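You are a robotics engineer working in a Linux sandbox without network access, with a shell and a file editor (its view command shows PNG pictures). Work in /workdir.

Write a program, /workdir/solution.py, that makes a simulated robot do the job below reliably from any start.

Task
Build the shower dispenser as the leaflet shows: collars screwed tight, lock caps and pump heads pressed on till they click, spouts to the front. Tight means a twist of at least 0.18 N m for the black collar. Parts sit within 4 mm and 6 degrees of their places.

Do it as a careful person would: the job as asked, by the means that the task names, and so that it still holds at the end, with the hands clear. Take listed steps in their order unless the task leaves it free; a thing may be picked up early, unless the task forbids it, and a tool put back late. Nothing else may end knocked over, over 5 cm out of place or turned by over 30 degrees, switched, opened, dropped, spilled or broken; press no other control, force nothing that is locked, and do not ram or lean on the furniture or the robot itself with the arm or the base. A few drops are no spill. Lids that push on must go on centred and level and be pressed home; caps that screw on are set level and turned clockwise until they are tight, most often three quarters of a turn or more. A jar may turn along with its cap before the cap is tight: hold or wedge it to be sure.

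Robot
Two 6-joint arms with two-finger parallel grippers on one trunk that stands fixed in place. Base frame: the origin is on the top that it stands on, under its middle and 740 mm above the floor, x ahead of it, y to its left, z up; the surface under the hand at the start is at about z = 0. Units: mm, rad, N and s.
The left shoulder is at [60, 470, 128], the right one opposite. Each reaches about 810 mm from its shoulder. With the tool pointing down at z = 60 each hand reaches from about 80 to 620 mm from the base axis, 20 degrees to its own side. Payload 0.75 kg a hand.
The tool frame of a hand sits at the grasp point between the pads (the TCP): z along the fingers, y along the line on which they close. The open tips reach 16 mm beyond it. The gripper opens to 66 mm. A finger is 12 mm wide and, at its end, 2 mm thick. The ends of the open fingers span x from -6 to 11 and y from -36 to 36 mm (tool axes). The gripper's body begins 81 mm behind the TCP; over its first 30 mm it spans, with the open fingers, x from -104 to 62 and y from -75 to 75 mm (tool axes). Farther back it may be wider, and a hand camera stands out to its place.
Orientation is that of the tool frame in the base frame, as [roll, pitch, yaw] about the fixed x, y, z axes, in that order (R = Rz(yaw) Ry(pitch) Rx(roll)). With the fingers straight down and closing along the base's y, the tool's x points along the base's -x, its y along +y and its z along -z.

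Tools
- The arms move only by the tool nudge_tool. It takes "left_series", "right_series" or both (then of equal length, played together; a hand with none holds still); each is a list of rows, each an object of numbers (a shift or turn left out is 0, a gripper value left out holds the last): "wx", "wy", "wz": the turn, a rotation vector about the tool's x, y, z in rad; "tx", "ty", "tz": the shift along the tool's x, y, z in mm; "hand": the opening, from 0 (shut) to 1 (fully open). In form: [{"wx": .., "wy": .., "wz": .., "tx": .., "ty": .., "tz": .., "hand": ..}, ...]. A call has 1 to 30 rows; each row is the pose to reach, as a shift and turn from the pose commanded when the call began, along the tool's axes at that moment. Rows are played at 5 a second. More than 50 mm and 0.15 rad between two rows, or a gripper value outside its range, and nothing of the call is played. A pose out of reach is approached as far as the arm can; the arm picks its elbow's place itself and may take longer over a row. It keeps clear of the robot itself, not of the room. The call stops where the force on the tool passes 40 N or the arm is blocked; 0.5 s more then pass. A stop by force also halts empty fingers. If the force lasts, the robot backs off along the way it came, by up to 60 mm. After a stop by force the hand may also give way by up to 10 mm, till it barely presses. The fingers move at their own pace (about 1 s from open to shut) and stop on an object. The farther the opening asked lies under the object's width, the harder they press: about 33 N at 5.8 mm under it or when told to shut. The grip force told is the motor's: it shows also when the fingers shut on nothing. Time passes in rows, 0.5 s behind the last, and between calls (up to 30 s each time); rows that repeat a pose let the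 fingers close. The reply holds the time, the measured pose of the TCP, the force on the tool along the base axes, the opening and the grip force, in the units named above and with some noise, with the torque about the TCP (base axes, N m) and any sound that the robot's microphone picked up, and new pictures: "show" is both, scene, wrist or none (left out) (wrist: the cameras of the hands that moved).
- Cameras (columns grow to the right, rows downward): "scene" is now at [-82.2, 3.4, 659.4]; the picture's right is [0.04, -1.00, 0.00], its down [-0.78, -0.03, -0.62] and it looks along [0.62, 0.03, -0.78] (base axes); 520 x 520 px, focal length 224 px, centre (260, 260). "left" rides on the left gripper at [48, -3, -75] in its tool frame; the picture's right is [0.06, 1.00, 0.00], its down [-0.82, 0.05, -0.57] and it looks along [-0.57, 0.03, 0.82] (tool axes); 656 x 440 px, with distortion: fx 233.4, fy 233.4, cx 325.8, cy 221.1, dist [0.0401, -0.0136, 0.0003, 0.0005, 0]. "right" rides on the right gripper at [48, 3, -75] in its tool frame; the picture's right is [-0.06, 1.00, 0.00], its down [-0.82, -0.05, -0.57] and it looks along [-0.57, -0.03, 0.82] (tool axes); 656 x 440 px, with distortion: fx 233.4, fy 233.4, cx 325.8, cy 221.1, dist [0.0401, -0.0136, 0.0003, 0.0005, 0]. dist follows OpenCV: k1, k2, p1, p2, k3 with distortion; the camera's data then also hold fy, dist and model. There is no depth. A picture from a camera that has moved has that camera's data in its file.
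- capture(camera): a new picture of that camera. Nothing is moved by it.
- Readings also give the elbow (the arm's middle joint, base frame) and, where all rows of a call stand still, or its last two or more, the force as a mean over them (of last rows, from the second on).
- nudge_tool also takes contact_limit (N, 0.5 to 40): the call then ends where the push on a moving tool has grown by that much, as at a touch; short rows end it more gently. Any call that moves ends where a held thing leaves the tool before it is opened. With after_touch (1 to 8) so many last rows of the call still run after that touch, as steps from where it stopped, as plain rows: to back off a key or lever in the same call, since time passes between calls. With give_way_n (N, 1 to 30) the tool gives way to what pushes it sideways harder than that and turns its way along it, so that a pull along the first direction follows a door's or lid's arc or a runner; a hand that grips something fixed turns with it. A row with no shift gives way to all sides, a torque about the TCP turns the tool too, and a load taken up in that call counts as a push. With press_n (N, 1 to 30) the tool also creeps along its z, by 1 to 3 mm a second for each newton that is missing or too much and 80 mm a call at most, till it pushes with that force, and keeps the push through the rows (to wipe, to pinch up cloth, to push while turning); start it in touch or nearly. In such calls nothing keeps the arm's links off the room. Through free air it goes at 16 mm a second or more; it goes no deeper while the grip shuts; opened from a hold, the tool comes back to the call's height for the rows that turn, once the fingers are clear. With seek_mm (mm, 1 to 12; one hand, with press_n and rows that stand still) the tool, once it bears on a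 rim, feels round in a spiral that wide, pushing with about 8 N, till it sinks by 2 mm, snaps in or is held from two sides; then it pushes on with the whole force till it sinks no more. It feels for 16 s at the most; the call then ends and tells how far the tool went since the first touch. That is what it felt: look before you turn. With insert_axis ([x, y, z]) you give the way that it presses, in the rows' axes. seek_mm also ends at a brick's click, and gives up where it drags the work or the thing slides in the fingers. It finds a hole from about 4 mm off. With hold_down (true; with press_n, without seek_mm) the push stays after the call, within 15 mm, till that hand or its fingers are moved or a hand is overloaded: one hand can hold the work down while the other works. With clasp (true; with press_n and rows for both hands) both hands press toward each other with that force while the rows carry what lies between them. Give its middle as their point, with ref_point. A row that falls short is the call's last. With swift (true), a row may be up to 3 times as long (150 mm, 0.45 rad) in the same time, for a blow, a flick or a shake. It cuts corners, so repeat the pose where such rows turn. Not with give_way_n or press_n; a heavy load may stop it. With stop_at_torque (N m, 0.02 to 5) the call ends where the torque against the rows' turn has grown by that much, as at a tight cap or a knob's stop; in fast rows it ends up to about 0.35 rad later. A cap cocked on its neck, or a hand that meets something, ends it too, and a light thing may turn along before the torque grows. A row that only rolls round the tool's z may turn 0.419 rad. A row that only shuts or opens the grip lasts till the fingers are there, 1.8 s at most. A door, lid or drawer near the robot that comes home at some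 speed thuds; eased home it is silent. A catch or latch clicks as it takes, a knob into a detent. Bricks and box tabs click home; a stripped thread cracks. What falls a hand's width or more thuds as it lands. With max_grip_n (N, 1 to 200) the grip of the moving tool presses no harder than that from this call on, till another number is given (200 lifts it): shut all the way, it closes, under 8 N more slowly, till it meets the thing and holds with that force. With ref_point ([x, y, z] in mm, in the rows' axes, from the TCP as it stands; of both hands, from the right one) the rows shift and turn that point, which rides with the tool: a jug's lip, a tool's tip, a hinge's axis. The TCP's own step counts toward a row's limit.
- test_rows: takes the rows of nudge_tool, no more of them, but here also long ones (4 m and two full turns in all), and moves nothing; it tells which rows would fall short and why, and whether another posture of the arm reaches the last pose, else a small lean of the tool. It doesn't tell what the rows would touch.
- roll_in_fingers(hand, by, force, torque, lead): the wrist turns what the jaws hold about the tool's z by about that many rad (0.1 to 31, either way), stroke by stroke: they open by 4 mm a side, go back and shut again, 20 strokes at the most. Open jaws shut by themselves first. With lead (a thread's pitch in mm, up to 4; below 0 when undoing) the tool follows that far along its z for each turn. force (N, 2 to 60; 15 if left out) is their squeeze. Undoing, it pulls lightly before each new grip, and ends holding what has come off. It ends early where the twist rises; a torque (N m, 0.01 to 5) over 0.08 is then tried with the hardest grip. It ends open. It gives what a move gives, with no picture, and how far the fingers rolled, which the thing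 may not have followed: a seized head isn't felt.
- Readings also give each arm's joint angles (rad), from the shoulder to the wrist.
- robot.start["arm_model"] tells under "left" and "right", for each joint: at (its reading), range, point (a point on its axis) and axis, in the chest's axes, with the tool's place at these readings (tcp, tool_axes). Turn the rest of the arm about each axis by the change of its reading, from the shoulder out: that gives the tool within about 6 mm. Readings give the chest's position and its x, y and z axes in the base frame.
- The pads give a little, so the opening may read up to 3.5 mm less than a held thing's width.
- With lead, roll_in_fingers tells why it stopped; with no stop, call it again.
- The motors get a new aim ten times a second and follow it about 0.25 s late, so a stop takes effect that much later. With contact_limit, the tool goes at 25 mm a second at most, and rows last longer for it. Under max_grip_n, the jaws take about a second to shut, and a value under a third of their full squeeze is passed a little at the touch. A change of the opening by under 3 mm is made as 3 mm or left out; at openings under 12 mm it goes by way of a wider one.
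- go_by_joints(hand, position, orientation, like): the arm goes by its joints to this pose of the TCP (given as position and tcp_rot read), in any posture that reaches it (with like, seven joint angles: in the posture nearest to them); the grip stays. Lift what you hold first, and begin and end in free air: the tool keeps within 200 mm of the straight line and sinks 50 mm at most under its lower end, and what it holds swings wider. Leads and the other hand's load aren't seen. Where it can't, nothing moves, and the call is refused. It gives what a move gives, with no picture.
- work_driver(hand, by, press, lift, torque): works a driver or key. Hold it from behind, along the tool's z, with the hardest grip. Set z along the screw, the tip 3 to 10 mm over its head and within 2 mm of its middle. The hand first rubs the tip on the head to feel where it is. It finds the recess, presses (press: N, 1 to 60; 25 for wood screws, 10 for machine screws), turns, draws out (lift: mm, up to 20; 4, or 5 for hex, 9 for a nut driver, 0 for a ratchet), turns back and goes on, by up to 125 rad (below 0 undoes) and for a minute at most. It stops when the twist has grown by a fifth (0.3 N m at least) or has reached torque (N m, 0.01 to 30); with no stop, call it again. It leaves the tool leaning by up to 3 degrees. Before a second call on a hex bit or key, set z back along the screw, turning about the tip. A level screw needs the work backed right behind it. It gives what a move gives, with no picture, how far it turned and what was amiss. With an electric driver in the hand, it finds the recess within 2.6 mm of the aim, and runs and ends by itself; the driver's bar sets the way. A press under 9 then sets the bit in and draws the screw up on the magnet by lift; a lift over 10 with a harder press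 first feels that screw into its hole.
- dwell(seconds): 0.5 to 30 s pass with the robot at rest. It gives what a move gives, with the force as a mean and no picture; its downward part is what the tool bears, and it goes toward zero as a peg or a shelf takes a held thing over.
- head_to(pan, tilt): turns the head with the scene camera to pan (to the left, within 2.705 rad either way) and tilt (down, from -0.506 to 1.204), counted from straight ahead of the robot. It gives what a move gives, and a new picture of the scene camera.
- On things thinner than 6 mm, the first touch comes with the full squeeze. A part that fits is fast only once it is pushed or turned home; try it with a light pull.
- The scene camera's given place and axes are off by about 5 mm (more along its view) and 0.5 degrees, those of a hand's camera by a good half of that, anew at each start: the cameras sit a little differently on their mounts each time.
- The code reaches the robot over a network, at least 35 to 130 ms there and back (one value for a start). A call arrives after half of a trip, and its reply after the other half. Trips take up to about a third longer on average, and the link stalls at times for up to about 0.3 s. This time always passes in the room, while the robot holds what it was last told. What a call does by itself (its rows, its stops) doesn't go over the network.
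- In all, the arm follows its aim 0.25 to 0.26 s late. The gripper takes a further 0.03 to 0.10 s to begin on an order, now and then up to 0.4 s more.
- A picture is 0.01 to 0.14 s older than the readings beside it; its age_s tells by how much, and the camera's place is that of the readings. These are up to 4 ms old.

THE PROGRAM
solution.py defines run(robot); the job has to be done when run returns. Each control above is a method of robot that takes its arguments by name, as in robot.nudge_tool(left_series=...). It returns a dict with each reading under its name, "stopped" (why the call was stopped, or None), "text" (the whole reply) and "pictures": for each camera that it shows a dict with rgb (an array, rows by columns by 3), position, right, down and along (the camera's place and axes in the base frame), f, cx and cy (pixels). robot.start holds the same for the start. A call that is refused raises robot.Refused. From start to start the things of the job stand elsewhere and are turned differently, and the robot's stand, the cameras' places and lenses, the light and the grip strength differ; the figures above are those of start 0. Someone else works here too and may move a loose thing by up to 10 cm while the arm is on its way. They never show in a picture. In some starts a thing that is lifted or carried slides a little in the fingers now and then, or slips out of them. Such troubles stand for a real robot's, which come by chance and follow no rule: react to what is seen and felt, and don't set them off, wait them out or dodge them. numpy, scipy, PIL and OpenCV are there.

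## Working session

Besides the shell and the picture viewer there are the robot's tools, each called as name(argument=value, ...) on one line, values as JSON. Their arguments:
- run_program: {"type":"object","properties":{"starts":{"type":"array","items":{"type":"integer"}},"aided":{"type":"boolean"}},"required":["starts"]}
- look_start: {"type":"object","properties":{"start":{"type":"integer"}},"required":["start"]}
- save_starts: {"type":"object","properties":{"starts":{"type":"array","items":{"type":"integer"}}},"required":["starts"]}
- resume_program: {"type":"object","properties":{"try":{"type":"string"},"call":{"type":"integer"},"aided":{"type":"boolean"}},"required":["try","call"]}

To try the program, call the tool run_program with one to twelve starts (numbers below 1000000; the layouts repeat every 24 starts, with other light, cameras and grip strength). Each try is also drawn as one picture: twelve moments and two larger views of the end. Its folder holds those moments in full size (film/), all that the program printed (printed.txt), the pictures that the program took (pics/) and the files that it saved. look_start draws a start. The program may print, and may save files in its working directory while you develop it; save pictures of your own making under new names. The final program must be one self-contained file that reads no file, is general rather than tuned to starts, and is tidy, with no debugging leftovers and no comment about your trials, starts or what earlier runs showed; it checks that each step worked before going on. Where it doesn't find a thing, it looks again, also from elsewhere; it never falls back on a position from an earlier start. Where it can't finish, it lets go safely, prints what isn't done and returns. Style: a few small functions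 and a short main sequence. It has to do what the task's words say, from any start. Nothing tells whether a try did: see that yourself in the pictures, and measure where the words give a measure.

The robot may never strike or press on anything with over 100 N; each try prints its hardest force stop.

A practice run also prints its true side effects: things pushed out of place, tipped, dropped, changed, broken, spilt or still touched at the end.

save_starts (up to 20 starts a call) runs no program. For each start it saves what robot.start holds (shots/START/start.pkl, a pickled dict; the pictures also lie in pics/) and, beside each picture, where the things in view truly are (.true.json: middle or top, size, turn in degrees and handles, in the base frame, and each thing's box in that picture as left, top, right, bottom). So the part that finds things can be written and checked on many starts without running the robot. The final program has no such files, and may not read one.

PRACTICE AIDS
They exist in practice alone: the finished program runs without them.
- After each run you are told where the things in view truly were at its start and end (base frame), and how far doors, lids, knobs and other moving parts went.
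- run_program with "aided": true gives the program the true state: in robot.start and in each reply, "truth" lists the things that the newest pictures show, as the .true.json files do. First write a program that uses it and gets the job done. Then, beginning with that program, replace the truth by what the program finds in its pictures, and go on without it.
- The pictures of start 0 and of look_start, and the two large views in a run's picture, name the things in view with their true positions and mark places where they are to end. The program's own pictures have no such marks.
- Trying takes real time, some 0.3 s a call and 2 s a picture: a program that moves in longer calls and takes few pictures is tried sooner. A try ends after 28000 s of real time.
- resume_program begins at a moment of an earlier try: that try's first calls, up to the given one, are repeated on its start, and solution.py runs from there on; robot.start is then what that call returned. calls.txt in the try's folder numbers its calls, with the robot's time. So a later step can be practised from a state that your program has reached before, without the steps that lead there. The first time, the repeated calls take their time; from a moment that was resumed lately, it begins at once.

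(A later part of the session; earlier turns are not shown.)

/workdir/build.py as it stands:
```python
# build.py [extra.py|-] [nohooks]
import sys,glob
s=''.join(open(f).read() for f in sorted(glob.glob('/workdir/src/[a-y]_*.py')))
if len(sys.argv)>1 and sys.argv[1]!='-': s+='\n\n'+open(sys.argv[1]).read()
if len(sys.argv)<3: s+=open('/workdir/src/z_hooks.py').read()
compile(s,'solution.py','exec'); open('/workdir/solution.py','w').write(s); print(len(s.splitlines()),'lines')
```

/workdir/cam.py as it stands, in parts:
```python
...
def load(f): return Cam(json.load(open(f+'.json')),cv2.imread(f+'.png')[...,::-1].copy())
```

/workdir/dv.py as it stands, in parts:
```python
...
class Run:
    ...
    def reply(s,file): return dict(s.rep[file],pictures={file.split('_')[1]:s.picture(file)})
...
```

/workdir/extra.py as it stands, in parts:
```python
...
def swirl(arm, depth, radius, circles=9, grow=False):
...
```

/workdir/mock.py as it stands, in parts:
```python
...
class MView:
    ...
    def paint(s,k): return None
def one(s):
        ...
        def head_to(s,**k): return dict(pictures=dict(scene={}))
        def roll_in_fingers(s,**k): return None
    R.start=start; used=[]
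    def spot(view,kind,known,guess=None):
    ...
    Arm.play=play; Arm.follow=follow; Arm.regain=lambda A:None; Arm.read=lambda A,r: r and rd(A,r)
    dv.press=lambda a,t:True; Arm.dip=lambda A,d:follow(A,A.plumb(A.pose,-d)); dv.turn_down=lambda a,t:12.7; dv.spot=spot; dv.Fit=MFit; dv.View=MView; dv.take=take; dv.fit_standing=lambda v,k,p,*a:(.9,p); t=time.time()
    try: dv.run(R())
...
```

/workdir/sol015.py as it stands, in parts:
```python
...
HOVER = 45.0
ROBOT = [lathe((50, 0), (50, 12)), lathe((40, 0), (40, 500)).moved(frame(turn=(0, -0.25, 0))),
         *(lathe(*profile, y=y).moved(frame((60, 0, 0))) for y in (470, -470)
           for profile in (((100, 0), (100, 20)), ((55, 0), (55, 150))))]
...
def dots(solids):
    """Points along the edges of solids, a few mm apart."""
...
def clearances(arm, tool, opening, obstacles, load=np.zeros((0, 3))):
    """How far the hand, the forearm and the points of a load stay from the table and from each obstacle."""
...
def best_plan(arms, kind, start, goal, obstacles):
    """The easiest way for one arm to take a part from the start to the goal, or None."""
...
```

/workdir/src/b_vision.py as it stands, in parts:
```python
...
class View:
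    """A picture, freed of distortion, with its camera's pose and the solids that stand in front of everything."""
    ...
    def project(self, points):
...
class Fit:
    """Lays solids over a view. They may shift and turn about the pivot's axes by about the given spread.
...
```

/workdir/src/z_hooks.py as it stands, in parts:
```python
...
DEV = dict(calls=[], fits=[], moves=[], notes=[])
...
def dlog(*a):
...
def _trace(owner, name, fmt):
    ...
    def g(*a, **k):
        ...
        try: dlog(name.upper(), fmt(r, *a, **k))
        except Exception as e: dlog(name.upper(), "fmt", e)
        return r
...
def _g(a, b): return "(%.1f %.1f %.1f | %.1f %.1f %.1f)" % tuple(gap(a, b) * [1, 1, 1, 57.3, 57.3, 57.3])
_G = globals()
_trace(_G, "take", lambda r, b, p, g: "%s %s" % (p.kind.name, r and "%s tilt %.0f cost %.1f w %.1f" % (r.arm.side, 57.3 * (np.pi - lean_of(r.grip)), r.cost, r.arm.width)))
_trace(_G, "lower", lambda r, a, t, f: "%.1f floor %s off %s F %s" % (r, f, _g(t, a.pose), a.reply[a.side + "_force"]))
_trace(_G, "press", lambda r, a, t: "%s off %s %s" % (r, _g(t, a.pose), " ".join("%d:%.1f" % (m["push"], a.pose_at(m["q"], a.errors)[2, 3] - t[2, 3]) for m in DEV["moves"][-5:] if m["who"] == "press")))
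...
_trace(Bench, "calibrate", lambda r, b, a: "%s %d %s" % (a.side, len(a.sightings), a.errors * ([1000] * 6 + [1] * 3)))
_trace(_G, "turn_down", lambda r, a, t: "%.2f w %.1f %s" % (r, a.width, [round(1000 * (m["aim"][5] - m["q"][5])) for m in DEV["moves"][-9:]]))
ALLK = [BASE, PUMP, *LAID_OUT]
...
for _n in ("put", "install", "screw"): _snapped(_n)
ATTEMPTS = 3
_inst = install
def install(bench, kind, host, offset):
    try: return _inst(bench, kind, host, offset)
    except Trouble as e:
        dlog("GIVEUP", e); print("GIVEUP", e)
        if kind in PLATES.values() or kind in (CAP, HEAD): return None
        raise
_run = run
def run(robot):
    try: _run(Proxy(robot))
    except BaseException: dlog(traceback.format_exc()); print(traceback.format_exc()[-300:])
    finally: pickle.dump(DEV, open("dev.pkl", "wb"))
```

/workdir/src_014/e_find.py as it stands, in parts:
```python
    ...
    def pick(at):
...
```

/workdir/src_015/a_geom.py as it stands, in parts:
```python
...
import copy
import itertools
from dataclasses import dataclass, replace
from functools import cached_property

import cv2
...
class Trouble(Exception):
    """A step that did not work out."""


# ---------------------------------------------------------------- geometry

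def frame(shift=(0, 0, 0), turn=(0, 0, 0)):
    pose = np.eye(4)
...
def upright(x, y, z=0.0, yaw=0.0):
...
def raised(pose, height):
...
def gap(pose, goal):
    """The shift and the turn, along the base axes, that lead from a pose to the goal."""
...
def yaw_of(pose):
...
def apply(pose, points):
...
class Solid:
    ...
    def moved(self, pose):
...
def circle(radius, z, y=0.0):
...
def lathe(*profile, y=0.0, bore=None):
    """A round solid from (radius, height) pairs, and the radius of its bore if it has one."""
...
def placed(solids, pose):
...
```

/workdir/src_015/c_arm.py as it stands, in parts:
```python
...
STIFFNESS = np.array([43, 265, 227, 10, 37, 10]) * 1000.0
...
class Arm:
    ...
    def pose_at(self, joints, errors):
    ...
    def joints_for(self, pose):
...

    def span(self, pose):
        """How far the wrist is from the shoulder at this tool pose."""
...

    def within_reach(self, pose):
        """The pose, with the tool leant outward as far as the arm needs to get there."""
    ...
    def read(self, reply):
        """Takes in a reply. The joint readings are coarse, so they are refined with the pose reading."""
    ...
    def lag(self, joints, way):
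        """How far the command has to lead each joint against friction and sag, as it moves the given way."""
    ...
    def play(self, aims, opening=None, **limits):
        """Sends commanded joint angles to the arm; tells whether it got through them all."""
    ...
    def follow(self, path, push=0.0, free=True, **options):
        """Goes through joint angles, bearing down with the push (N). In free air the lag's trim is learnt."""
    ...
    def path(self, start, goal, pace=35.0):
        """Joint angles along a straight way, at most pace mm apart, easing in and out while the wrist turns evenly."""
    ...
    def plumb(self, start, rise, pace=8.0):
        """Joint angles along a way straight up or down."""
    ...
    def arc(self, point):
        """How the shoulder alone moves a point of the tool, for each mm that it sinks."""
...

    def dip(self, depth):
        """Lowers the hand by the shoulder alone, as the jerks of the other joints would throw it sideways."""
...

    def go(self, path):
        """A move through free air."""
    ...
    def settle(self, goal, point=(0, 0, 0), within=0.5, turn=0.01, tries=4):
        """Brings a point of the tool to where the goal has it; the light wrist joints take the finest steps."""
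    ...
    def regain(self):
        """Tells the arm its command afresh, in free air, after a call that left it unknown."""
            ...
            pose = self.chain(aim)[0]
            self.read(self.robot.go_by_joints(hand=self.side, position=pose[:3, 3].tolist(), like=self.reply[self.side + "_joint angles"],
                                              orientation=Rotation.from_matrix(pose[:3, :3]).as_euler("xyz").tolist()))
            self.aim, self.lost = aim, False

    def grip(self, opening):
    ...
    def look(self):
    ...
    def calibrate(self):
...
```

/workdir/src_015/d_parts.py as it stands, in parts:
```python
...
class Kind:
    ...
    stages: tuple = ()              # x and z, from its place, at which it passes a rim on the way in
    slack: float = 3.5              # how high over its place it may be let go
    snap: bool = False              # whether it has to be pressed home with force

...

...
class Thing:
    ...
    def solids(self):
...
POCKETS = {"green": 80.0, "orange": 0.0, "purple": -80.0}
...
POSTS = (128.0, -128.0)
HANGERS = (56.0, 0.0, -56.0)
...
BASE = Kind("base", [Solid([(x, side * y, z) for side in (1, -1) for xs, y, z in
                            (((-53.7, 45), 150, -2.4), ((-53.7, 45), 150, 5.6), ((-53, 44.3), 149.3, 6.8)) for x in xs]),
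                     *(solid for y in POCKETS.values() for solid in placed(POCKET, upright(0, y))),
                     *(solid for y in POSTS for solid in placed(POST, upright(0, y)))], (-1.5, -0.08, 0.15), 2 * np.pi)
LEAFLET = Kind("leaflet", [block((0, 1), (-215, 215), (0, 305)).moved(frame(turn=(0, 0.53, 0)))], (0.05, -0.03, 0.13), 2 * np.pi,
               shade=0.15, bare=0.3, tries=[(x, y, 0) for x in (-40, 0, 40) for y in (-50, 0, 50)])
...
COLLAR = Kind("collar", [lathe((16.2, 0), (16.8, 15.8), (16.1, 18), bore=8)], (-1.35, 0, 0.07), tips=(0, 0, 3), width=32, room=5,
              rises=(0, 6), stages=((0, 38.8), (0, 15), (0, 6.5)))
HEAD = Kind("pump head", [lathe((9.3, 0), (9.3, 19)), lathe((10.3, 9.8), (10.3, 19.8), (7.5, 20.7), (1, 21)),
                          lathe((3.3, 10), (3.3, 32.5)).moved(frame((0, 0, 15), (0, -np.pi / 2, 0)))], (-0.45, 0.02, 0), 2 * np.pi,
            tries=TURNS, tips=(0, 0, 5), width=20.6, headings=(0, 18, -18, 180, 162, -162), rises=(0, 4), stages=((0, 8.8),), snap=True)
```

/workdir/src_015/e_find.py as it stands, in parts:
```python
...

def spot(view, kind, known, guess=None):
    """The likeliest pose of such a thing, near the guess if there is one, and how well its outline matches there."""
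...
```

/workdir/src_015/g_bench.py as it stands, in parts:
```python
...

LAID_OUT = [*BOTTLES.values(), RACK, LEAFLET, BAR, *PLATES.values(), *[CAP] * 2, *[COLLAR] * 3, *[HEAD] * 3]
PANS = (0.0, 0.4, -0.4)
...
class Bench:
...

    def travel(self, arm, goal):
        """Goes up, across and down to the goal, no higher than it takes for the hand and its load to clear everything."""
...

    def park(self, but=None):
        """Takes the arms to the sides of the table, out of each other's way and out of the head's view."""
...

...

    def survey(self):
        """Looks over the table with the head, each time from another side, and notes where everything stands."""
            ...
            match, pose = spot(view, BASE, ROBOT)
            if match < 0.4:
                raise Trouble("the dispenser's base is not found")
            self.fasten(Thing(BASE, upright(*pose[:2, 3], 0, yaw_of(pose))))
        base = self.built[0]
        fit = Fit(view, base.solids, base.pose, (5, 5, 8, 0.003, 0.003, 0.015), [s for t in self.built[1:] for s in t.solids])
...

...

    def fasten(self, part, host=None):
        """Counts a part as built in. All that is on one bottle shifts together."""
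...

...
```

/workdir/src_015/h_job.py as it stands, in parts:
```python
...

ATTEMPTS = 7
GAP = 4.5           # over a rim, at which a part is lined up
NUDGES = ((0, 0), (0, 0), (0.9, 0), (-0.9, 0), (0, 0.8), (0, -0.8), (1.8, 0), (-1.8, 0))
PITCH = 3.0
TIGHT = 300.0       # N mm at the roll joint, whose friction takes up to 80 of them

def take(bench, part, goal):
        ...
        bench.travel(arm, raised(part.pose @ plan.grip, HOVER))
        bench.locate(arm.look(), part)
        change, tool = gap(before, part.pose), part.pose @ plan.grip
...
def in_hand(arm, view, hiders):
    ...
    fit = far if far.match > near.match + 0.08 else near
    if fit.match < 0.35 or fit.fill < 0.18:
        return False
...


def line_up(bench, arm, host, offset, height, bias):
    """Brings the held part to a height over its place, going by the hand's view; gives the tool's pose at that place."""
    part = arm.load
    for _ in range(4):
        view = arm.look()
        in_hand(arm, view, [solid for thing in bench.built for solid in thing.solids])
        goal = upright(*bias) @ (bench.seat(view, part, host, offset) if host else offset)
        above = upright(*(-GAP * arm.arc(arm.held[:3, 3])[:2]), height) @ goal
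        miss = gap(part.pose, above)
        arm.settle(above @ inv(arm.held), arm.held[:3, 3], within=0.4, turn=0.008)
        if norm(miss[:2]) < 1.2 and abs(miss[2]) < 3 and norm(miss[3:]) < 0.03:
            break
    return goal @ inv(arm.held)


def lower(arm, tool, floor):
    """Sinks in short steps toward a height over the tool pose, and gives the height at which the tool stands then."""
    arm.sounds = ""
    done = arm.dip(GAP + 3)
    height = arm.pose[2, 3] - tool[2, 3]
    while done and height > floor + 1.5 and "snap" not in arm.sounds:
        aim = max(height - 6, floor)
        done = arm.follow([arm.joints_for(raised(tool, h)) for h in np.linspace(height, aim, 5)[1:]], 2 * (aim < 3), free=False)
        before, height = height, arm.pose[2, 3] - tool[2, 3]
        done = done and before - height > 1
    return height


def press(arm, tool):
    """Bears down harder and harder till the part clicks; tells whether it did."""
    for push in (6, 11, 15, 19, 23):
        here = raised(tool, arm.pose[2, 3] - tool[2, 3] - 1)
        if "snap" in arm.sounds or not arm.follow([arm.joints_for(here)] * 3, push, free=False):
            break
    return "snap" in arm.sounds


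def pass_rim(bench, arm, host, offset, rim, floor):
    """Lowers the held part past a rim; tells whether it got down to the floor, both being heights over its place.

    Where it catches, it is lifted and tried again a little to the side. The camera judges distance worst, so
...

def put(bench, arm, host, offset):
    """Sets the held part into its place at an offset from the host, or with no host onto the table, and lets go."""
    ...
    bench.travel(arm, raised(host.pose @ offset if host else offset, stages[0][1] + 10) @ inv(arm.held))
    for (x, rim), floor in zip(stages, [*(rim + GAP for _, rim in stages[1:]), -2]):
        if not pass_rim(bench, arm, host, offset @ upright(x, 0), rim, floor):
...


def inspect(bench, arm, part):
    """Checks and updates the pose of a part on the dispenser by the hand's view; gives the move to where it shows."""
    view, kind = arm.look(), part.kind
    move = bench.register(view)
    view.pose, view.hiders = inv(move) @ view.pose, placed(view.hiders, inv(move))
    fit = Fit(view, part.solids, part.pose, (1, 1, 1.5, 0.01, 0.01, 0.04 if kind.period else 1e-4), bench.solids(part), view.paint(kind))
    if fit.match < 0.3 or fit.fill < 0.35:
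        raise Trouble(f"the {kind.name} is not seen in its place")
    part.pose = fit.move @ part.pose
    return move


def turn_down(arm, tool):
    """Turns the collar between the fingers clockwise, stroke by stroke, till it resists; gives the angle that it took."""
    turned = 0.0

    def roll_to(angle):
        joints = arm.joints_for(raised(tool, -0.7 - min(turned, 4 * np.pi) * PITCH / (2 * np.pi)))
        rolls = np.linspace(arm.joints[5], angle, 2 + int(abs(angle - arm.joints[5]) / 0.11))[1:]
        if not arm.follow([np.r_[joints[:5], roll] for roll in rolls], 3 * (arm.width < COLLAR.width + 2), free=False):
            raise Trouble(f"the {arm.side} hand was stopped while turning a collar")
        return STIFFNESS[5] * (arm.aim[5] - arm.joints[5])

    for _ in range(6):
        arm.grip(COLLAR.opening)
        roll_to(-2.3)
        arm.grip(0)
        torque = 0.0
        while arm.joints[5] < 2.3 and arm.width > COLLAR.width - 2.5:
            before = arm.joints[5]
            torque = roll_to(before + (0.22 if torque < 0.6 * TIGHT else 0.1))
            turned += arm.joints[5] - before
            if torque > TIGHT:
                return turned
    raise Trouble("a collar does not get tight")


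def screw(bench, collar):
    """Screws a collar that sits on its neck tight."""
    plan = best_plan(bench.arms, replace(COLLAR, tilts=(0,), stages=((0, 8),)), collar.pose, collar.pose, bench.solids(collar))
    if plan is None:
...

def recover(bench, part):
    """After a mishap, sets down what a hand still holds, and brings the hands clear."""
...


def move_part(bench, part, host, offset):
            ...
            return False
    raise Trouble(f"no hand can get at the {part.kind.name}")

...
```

```bash
cd /workdir && cat > ed1.py <<'E'
import re
def sub(f,a,b,n=1):
    s=open('src/'+f).read(); assert s.count(a)==n,(f,a,s.count(a)); open('src/'+f,'w').write(s.replace(a,b))
def between(f,a,b,new):
    s=open('src/'+f).read(); i=s.index(a); j=s.index(b,i) if b else len(s); open('src/'+f,'w').write(s[:i]+new+s[j:])
E
cat > e1.py <<'E'
from ed1 import *
between('c_arm.py','    def dip(','    def go(','''    def swirl(self, depth, radius):
        """Lowers the hand by the shoulder alone, as the jerks of the other heavy joints would throw it sideways.

        Meanwhile the wrist swings the load round in a spiral that grows to the radius, so that it slips off a rim.
        """
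        self.way = np.eye(6)[1]
        start, rates, aims = self.joints + self.lag(self.joints, self.way), self.rates(self.held[:3, 3]), []
        for time in np.linspace(0, 1, 73 if radius else 9)[1:]:
            aside = apply(upright(0, 0, 0, 18 * np.pi * time), (radius * min(1.2 * time, 1, 16 - 16 * time), 0, 0))
            aims.append(start + np.r_[0, -depth * time / rates[2, 1], 0, np.linalg.solve(rates[[0, 1, 5], 3:], aside)])
        return self.play(aims)

''')
sub('d_parts.py','''    slack: float = 3.5              # how high over its place it may be let go
''','''    swirl: float = 0.0              # how widely it feels round for the way in, from the first try on
    floor: float = -2.0             # the height over its place that it is lowered to
    slack: float = 3.5              # how far short of that it may be let go
''')
sub('d_parts.py','stages=((0, 38.8), (0, 15), (0, 6.5)))','stages=((0, 38.8), (0, 15)), swirl=3.5, floor=8.0)')
sub('d_parts.py','rises=(0, 4), stages=((0, 8.8),), snap=True)','rises=(0, 4), stages=((0, 8.8),),\n            swirl=4.5, snap=True)')
between('e_find.py','def spot(','','''def shine(view, head):
    """How strongly light and dark mix on the crown of a pump head, which mirrors the room."""
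    crown = apply(head, [point for radius in (2, 5, 8) for point in circle(radius, 20)])
    return np.ptp(np.percentile(view.pick(view.tones, view.project(crown))[:, 0], (10, 90)))


def along_spout(view, head):
    """A pump head's pose, turned to where its spout shows: that has the table's colour, but is streaked lengthwise."""
    across = np.arange(-7, 7.1, 0.5)
    strip = [[(x, y, 15.5) for y in across] for x in np.arange(-31, -13, 1.5)]
    poses = [upright(*head[:3, 3], yaw) for yaw in np.radians(np.arange(0, 360, 1.5))]
    pixels = np.vstack([view.project(apply(pose, strip)) for pose in poses]).astype(np.float32)
    profiles = cv2.remap(view.rgb, pixels, None, cv2.INTER_LINEAR).reshape(len(poses), 3, 4, len(across), 3).mean(2)
    slopes = norm(profiles[:, :, 2:] - profiles[:, :, :-2], axis=3)
    streaks = slopes / (slopes + 25 * view.grain)
    left, right, beside = (streaks[..., columns].mean(2) for columns in (slice(7, 13), slice(14, 20), np.abs(across[1:-1]) > 4))
    return poses[(np.minimum(left, right) - beside).mean(1).argmax()]


def spot(view, kind, known, guess=None):
    """The likeliest pose of such a thing, near the guess if there is one, and how well its outline matches there."""
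    close, found = guess is not None, [(0.0, 0.0, None)]
    area = guess[:2, 3:] + (-125, 125) if close else TABLE
    for pose in proposals(view, kind, area, known, 3 if close else 6) + [guess] * close:
        fit, pose = fit_standing(view, kind, pose, known, close)
        match, colour = fit.match * fit.count / (fit.count + 12), colour_scores(view, kind, pose, np.zeros((1, 3)))[0]
        if close and kind is HEAD:
            pose, fit.fill = along_spout(view, pose), min(shine(view, pose), 1) ** 2.5
        if fit.fill > 0.33 and (colour > 0.05 or norm(kind.tone[1:]) < 0.3):
            far = norm(gap(guess, pose)[:2]) / 120 if close else 0
            score = np.sqrt(max(colour, 0) + 0.1) * (0.15 + match ** 2) * (0.2 + max(fit.fill - fit.spill, 0))
            found.append((score / (1 + far ** 2), match, pose))
    return max(found, key=lambda entry: entry[0])[1:]
''')
sub('g_bench.py','RACK, LEAFLET, BAR,','RACK, *[PUMP] * 3, LEAFLET, BAR,')
between('g_bench.py','    def travel(','    def park(','''    def clear(self, arm, path):
        """Whether the hand and its load keep well away from everything along these joint angles."""
        obstacles = self.solids(arm.load)
        points = dots(placed(arm.load.kind.solids, arm.held)) if arm.load else np.zeros((0, 3))
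        return all(clearances(arm, arm.pose_at(joints, arm.errors), arm.width, obstacles, points).min() > 14 for joints in path)

    def travel(self, arm, goal):
        """Goes up, across and down to the goal, no higher than it takes for the hand and its load to clear everything."""
        goal = arm.within_reach(goal)
        for height in max(arm.pose[2, 3], goal[2, 3]) + np.arange(0, 220, 15):
            start, end = (arm.within_reach(raised(pose, height - pose[2, 3])) for pose in (arm.pose, goal))
            across = arm.path(start, end)
            if self.clear(arm, across):
                up = arm.path(arm.pose, start, 20) if height > arm.pose[2, 3] + 1 else []
                down = arm.path(end, goal, 15) if height > goal[2, 3] + 1 else []
                return arm.go(up + across + down)
        raise Trouble(f"no clear way for the {arm.side} arm")

    def watch(self, arm, judge):
        """Gives what the judge makes of the hand's view. Where that fails, the hand looks from either side and comes back."""
        here = arm.pose
        with suppress(Trouble):
            return judge(arm.look())
        for aside in (45, -45):
            ways = (arm.path(raised(here, rise), raised(here, rise) @ frame((0, aside, 0))) for rise in (15, 45, 75, 105))
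            for way in itertools.islice((way for way in ways if self.clear(arm, way)), 1):
                way = arm.path(here, arm.pose_at(way[0], arm.errors), 15) + way
                arm.go(way)
                try:
                    with suppress(Trouble):
                        return judge(arm.look())
                finally:
                    arm.go(way[::-1] + [arm.joints_for(here)])
        return judge(arm.look())

''')
between('g_bench.py','    def survey(','    def fasten(','''    def head_view(self):
        """The head's view of the table, each time from another side."""
        self.park()
        self.surveys += 1
        return View(self.robot.head_to(pan=PANS[self.surveys % len(PANS) - 1], tilt=1.0)["pictures"]["scene"])

    def find_base(self):
        for _ in PANS:
            match, pose = spot(self.head_view(), BASE, ROBOT)
            if match > 0.4:
                self.surveys -= 1
                self.fasten(Thing(BASE, upright(*pose[:2, 3], 0, yaw_of(pose))))
                return self.built[0]
        raise Trouble("the dispenser's base is not found")

    def survey(self):
        """Looks with the head for all things that no hand's camera has made sure of."""
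        view, base = self.head_view(), self.built[0]
        fit = Fit(view, base.solids, base.pose, (5, 5, 8, 0.003, 0.003, 0.015), [s for t in self.built[1:] for s in t.solids])
        view.pose = inv(fit.move) @ view.pose
        self.loose = [thing for thing in self.loose if thing.sure]
        self.fixed = [thing for thing in self.fixed if thing.sure or len(self.built) > 1]
        for kind in LAID_OUT:
            if sum(thing.kind is kind for thing in self.built + self.fixed + self.loose) < LAID_OUT.count(kind):
                pose = self.hanger() if kind is PUMP else spot(view, kind, self.solids() + self.mistaken)[1]
                if pose is not None:
                    (self.fixed if kind in (RACK, LEAFLET) else self.loose).append(Thing(kind, pose))

    def hanger(self):
        """The place on the rack that no known pump accounts for."""
        known = [thing.pose for thing in self.loose + self.fixed] + [thing.source for thing in self.built[1:]]
        places = [rack.pose @ upright(0, y, PUMP.rest) for rack in self.fixed if rack.kind is RACK for y in HANGERS]
        return max(places, key=lambda place: min(norm(gap(place, pose)[:3]) for pose in known), default=None)

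    def forget(self, part):
        """Drops a part that is not to be had where it was seen; the next few surveys pass that spot over."""
        self.mistaken = [*self.mistaken[-2:], lathe((20, 0), (20, 20)).moved(part.pose)]
        self.loose.remove(part)

''')
sub('g_bench.py','''        if match < 0.4:
            self.mistaken += placed([lathe((20, 0), (20, 20))], part.pose)
            self.loose.remove(part)
            raise Trouble(''','''        if match < 0.36:
            raise Missing(''')
sub('a_geom.py','''    """A step that did not work out."""
''','''    """A step that did not work out."""


class Missing(Trouble):
    """A part that is not to be had where it was seen."""
''')
sub('a_geom.py','import itertools\n','import itertools\nfrom collections import Counter\nfrom contextlib import suppress\n')
sub('c_arm.py','''            self.read(self.robot.go_by_joints(hand=self.side, position=pose[:3, 3].tolist(), like=self.reply[self.side + "_joint angles"],
                                              orientation=Rotation.from_matrix(pose[:3, :3]).as_euler("xyz").tolist()))
            self.aim, self.lost = aim, False
''','''            with suppress(self.robot.Refused):
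                self.read(self.robot.go_by_joints(hand=self.side, position=pose[:3, 3].tolist(), like=self.reply[self.side + "_joint angles"],
                                                  orientation=Rotation.from_matrix(pose[:3, :3]).as_euler("xyz").tolist()))
                self.aim, self.lost = aim, False
''')
f='h_job.py'
sub(f,'ATTEMPTS = 7','ATTEMPTS = 8')
sub(f,'NUDGES = ((0, 0), (0, 0), (0.9, 0), (-0.9, 0), (0, 0.8), (0, -0.8), (1.8, 0), (-1.8, 0))',
 'NUDGES = ((0, 0, 0), (0, 0, 2.5), (1, 0, 3), (-1, 0, 3), (0, 1, 3), (0, -1, 3), (2, 0, 3), (-2, 0, 3))    # along, across, swirl')
sub(f,'bench.locate(arm.look(), part)','bench.watch(arm, lambda view: bench.locate(view, part))')
sub(f,'fit.match < 0.35 or fit.fill < 0.18','fit.match < 0.35')
between(f,'def line_up(','def put(','''def line_up(bench, arm, host, offset, height, bias):
    """Brings the held part to a height over its place, going by the hand's view; gives the tool's pose at that place."""
    part = arm.load

    def place(view):
        in_hand(arm, view, [solid for thing in bench.built for solid in thing.solids])
        return bench.seat(view, part, host, offset) if host else offset

    for _ in range(4):
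        goal = upright(*bias) @ bench.watch(arm, place)
        above = upright(*(-GAP * arm.arc(arm.held[:3, 3])[:2]), height) @ goal
        miss = gap(part.pose, above)
        arm.settle(above @ inv(arm.held), arm.held[:3, 3], within=0.4, turn=0.008)
        if norm(miss[:2]) < 1.2 and abs(miss[2]) < 3 and norm(miss[3:]) < 0.03:
            break
    return goal @ inv(arm.held)


def lower(arm, tool, rim, floor, radius):
    """Feels past a rim and sinks on toward a floor, both being heights over the tool pose; gives the height reached."""
    arm.sounds = ""
    free = arm.swirl(arm.over(tool) - rim + 5, radius) and arm.over(tool) < rim - PAST
    while free and arm.over(tool) > floor + 1.5 and "snap" not in arm.sounds:
        heights = np.linspace(arm.over(tool), max(arm.over(tool) - 6, floor), 5)
        free = arm.follow([arm.joints_for(raised(tool, h)) for h in heights[1:]], 2 * (heights[-1] < 3), free=False)
        free = free and arm.over(tool) < heights[0] - 1
    return arm.over(tool)


def press(arm, tool):
    """Bears down harder and harder till the part clicks, or else slides up between the fingers; tells whether it clicked."""
    start = arm.over(tool)
    for push in (6, 10, 13, 16, 19, 23):
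        if "snap" in arm.sounds or arm.over(tool) < -2.5:
            break
        arm.follow([arm.joints_for(raised(tool, arm.over(tool) - 1))] * 3, push, free=False)
    if "snap" not in arm.sounds:
        arm.held = inv(arm.pose) @ raised(arm.load.pose, max(start - arm.over(tool) - 2, 0))
    return "snap" in arm.sounds


def pass_rim(bench, arm, host, offset, rim, floor):
    """Lowers the held part past a rim; tells whether it got down to the floor, both being heights over its place.

    Where it catches, it is lifted and tried again a little to the side. The camera judges distance worst, so
    a touch that comes too early or too late also shifts the next try along the line of sight.
    """
    kind, error = arm.load.kind, 0.0
    for along, across, radius in NUDGES:
        sight = (arm.pose @ arm.mount)[:3, 3] - arm.load.pose[:3, 3]
        bias = sight * error / sight[2] + apply(upright(0, 0, 0, np.arctan2(sight[1], sight[0])), (along, across, 0))
        tool = line_up(bench, arm, host, offset, rim + GAP, bias)
        left = lower(arm, tool, rim, floor, max(radius, kind.swirl) if host else radius)
        if left < rim - PAST and press(arm, tool) if host and kind.snap else left < max(floor, 0) + kind.slack:
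            return True
        error += (left - rim) * (1.5 < abs(left - rim) < 6)
        arm.follow(arm.plumb(arm.pose, rim + GAP + 3 - arm.over(tool)), free=False)
        arm.regain()
    return False


''')
sub(f,'PITCH = 3.0\n','PAST = 1.8          # under a rim, at which a part has surely passed it\nSCREWED = 6.0       # how far a collar sinks as it is screwed on\n')
sub('c_arm.py','    def span(self','''    def over(self, pose):
        return self.pose[2, 3] - pose[2, 3]

    def span(self''')
sub(f,'stages[1:]), -2])','stages[1:]), kind.floor if host else -2])')
between(f,'def inspect(','def recover(','''def inspect(bench, arm, part):
    """Checks and updates the pose of a part on the dispenser by the hand's view; gives the move to where it shows."""
    kind = part.kind
    spread = 1, 1, max(0.6, kind.floor / 2.5), 0.01, 0.01, 0.04 if kind.period else 1e-4

    def check(view):
        move = bench.register(view)
        view.pose, view.hiders = inv(move) @ view.pose, placed(view.hiders, inv(move))
        fit = Fit(view, part.solids, part.pose, spread, bench.solids(part), view.paint(kind))
        if fit.match < 0.33 or fit.fill < 0.3:
            raise Trouble(f"the {kind.name} is not seen in its place")
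        part.pose = fit.move @ part.pose
        return move

    return bench.watch(arm, check)


def turn_down(arm, tool):
    """Turns the collar between the fingers clockwise, stroke by stroke, till it resists; gives the angle that it took.

    The hand bears on it lightly and sinks with it, but no lower than the tool pose.
    """
    turned = 0.0

    def roll_to(angle, bearing):
        joints = arm.joints_for(raised(tool, max(arm.over(tool), 0) - bearing))
        rolls = np.linspace(arm.joints[5], angle, 2 + int(abs(angle - arm.joints[5]) / 0.11))[1:]
        if not arm.follow([np.r_[joints[:5], roll] for roll in rolls], 3 * bearing, free=False):
            raise Trouble(f"the {arm.side} hand was stopped while turning a collar")
        return STIFFNESS[5] * (arm.aim[5] - arm.joints[5])

    for _ in range(6):
        arm.grip(COLLAR.opening)
        roll_to(-2.3, False)
        arm.grip(0)
        torque = 0.0
        while arm.joints[5] < 2.3 and arm.width > COLLAR.width - 2.5:
            before = arm.joints[5]
            torque = roll_to(before + (0.22 if torque < 0.6 * TIGHT else 0.1), True)
            turned += arm.joints[5] - before
            if torque > TIGHT:
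                return turned
    raise Trouble("a collar does not get tight")


def screw(bench, collar, level):
    """Screws a collar that sits on its neck tight, which brings it down to the level."""
    plan = best_plan(bench.arms, replace(COLLAR, tilts=(0,), stages=((0, 8),)), collar.pose, collar.pose, bench.solids(collar))
    if plan is None:
        raise Trouble("no hand can turn a collar")
    arm = plan.arm
    bench.park(but=arm)
    bench.travel(arm, raised(collar.pose @ plan.grip, HOVER + 15))
    tool = inspect(bench, arm, collar) @ upright(*collar.pose[:3, 3], yaw_of(collar.pose)) @ plan.grip
    reach_for(arm, COLLAR, tool)
    turn_down(arm, raised(tool, level - collar.pose[2, 3]))
    let_go(arm, COLLAR)
    collar.pose = upright(*collar.pose[:2, 3], level)
    inspect(bench, arm, collar)
    if collar.pose[2, 3] > level + 3:
        raise Trouble("a collar sticks before it is down")


''')
sub(f,'raise Trouble(f"no hand can get at','raise Missing(f"no hand can get at')
between(f,'def install(','','''def install(bench, kind, host, offset):
    """Puts a part of the kind in its place at an offset from the host, trying anew after a mishap."""
    goal, trouble, bench.mistaken = host.pose @ offset, f"the {kind.name} is not found", []
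    for _ in range(ATTEMPTS):
        parts = [thing for thing in bench.loose if thing.kind is kind]
        if not parts:
            bench.survey()
            continue
        part = min(parts, key=lambda thing: norm(gap(thing.pose, goal)[:2]))
        try:
            if move_part(bench, part, host, offset):
                bench.fasten(part, host)
                return part
        except Missing as mishap:
            trouble = mishap
            bench.forget(part)
            bench.survey()
        except Trouble as mishap:
            trouble = mishap
            recover(bench, part)
    raise Trouble(trouble)


def tighten(bench, collar, level):
    """Screws a collar tight, trying anew after a mishap."""
    for _ in range(2):
        try:
            return screw(bench, collar, level)
        except Trouble:
            recover(bench, collar)
    screw(bench, collar, level)


def build(bench):
    base = bench.find_base()
    bench.survey()
    for arm in reversed(bench.arms):
        bench.calibrate(arm)
    bottles = [install(bench, BOTTLES[colour], base, upright(0, y, 6)) for colour, y in reversed(POCKETS.items())]
    for colour, y in POCKETS.items():
        install(bench, PLATES[colour], base, upright(-34.4, y, 6))
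    install(bench, BAR, base, upright(0, 0, 87.7))
    for y in POSTS:
        install(bench, CAP, base, upright(0, y, 95.7))
    pumps = [install(bench, PUMP, bottle, upright(0, 0, 106)) for bottle in reversed(bottles)]
    for pump in pumps:
        tighten(bench, install(bench, COLLAR, pump, upright(0, 0, -6)), pump.pose[2, 3] - 6 - SCREWED)
    for pump in pumps:
        install(bench, HEAD, pump, upright(0, 0, 24, yaw_of(base.pose) - yaw_of(pump.pose)))


def run(robot):
    bench = Bench(robot)
    build(bench)
    bench.park()
''')
z='z_hooks.py'
sub(z,'lambda r, a, t, f: "%.1f floor %s off %s F %s" % (r, f, _g(t, a.pose), a.reply[a.side + "_force"])','lambda r, a, t, rim, f, rad: "%.1f rim %s floor %s r %s off %s F %s" % (r, rim, f, rad, _g(t, a.pose), a.reply[a.side + "_force"])')
sub(z,'ATTEMPTS = 3\n','ATTEMPTS = 6\n')
sub(z,'''"%.2f w %.1f %s" % (r, a.width, [round(1000 * (m["aim"][5] - m["q"][5])) for m in DEV["moves"][-9:]]))''','''"%.2f w %.1f %s h %s" % (r, a.width, [round(1000 * (m["aim"][5] - m["q"][5])) for m in DEV["moves"][-5:]],
    " ".join("%.1f" % (a.pose_at(m["q"], a.errors)[2, 3] - t[2, 3]) for m in list(itertools.takewhile(lambda m: m["who"] == "roll_to", DEV["moves"][::-1]))[::-5])))
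_trace(_G, "screw", lambda r, *a: "")
_trace(_G, "put", lambda r, *a: "")
_trace(Bench, "register", lambda r, *a: 1 / 0)''')
sub(z,'''        except Exception as e: dlog(name.upper(), "fmt", e)''','''        except ZeroDivisionError: pass
        except Exception as e: dlog(name.upper(), "fmt", e)''')
sub(z,'''lambda r, b, p, g: "%s %s" % (p.kind.name, r and''','''lambda r, b, p, g: "%s %s" % (p.kind.name, (r or 1 / 0) and''')
E
python3 e1.py && sed -i 's/Arm.dip=lambda A,d:follow/Arm.swirl=lambda A,d,r:follow/; s/    R.start=start; used=\[\]/    R.start=start; used=[]; R.Refused=KeyError/' mock.py && export OMP_NUM_THREADS=1 OPENBLAS_NUM_THREADS=1 && python3 mock.py 0 4 5 14 && python3 t60.py l2.pkl head plate cap && python3 t61.py l2.pkl
```

```text
0 17s [497, 3208] boL24:2 boR24:2 boL0:0 plL26:11 plL26:11 plL26:9 baL0:4 caL0:2 caR0:2 puR35:5 puR12:3 puR0:1 coR24:3 coR12:1 coR0:1 heL12:2 heR12:4 heR12:1
4 19s [529, 3292] boR35:5 boR12:1 boR0:0 plL26:12 plL26:8>140,0 plR26:9 plL26:5>140,0 plR26:9 baR24:6 caR0:2 caR0:2 puR0:2 puR0:1 puR0:1 coR24:5 coR0:1 coR0:1 heR0:2 heR12:6 heR12:1
5 19s [528, 3351] boL24:2 boL12:0 boR0:0 plL26:12 plL26:12 plL26:7>120,-60 plR26:10 baL12:4 caR12:2 caR0:2 puR12:2 puR0:1 puR0:1 coR24:6 coR12:1 coR12:1 heR12:1 heR12:2 heR0:1
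14 18s [529, 3274] boR24:2 boL35:5 boL24:2 plL26:12 plL26:8>140,0 plR26:9 plL26:5>140,0 plR26:9 baR24:6 caR0:2 caR0:2 puR0:2 puR0:1 puR0:1 coR24:3 coR0:1 coR0:1 heR12:1 heR12:3 heR12:4
plate 64 t1 m [0.5  0.56 0.88 0.89] fill [0.43 0.51 0.86 0.96] col [0.13 0.16 0.63 0.86]
   BAD 297:m78 f65 c67 s56 e5 a0
   NEG 9 183:m0 f0 c0 s0 | 16:m0 f0 c0 s0 | 65:m0 f0 c0 s0 | 101:m0 f0 c0 s0 | 126:m0 f0 c0 s0
cap 27 t0 m [0.66 0.7  0.73 0.79] fill [0.71 0.83 0.86 0.9 ] col [0.52 0.62 0.8  0.91]
   NEG 10 206:m0 f0 c0 s0 | 4:m0 f0 c0 s0 | 33:m0 f0 c0 s0 | 76:m0 f0 c0 s0 | 108:m0 f0 c0 s0
head 24 t2 m [0.4  0.47 0.55 0.69] fill [1. 1. 1. 1.] col [0.02 0.04 0.11 0.29] shine [0.8  1.46 2.11 2.51]
   BAD 24:m68 f100 c18 s172 e5 a0 | 238:m46 f100 c15 s221 e6 a-1 | 239:m59 f100 c35 s206 e5 a0
   NEG 27 108:m36 f100 c4 s97 | 76:m34 f100 c0 s66 | 184:m33 f100 c0 s72 | 167:m31 f100 c-1 s109 | 119:m30 f100 c0 s60
```

```bash
cd /workdir && python3 build.py && rm -rf src_017 && cp -r src src_017 && cp solution.py sol017.py && python3 -c "import solution" && rm -f dev.txt
```

```text
1439 lines
```

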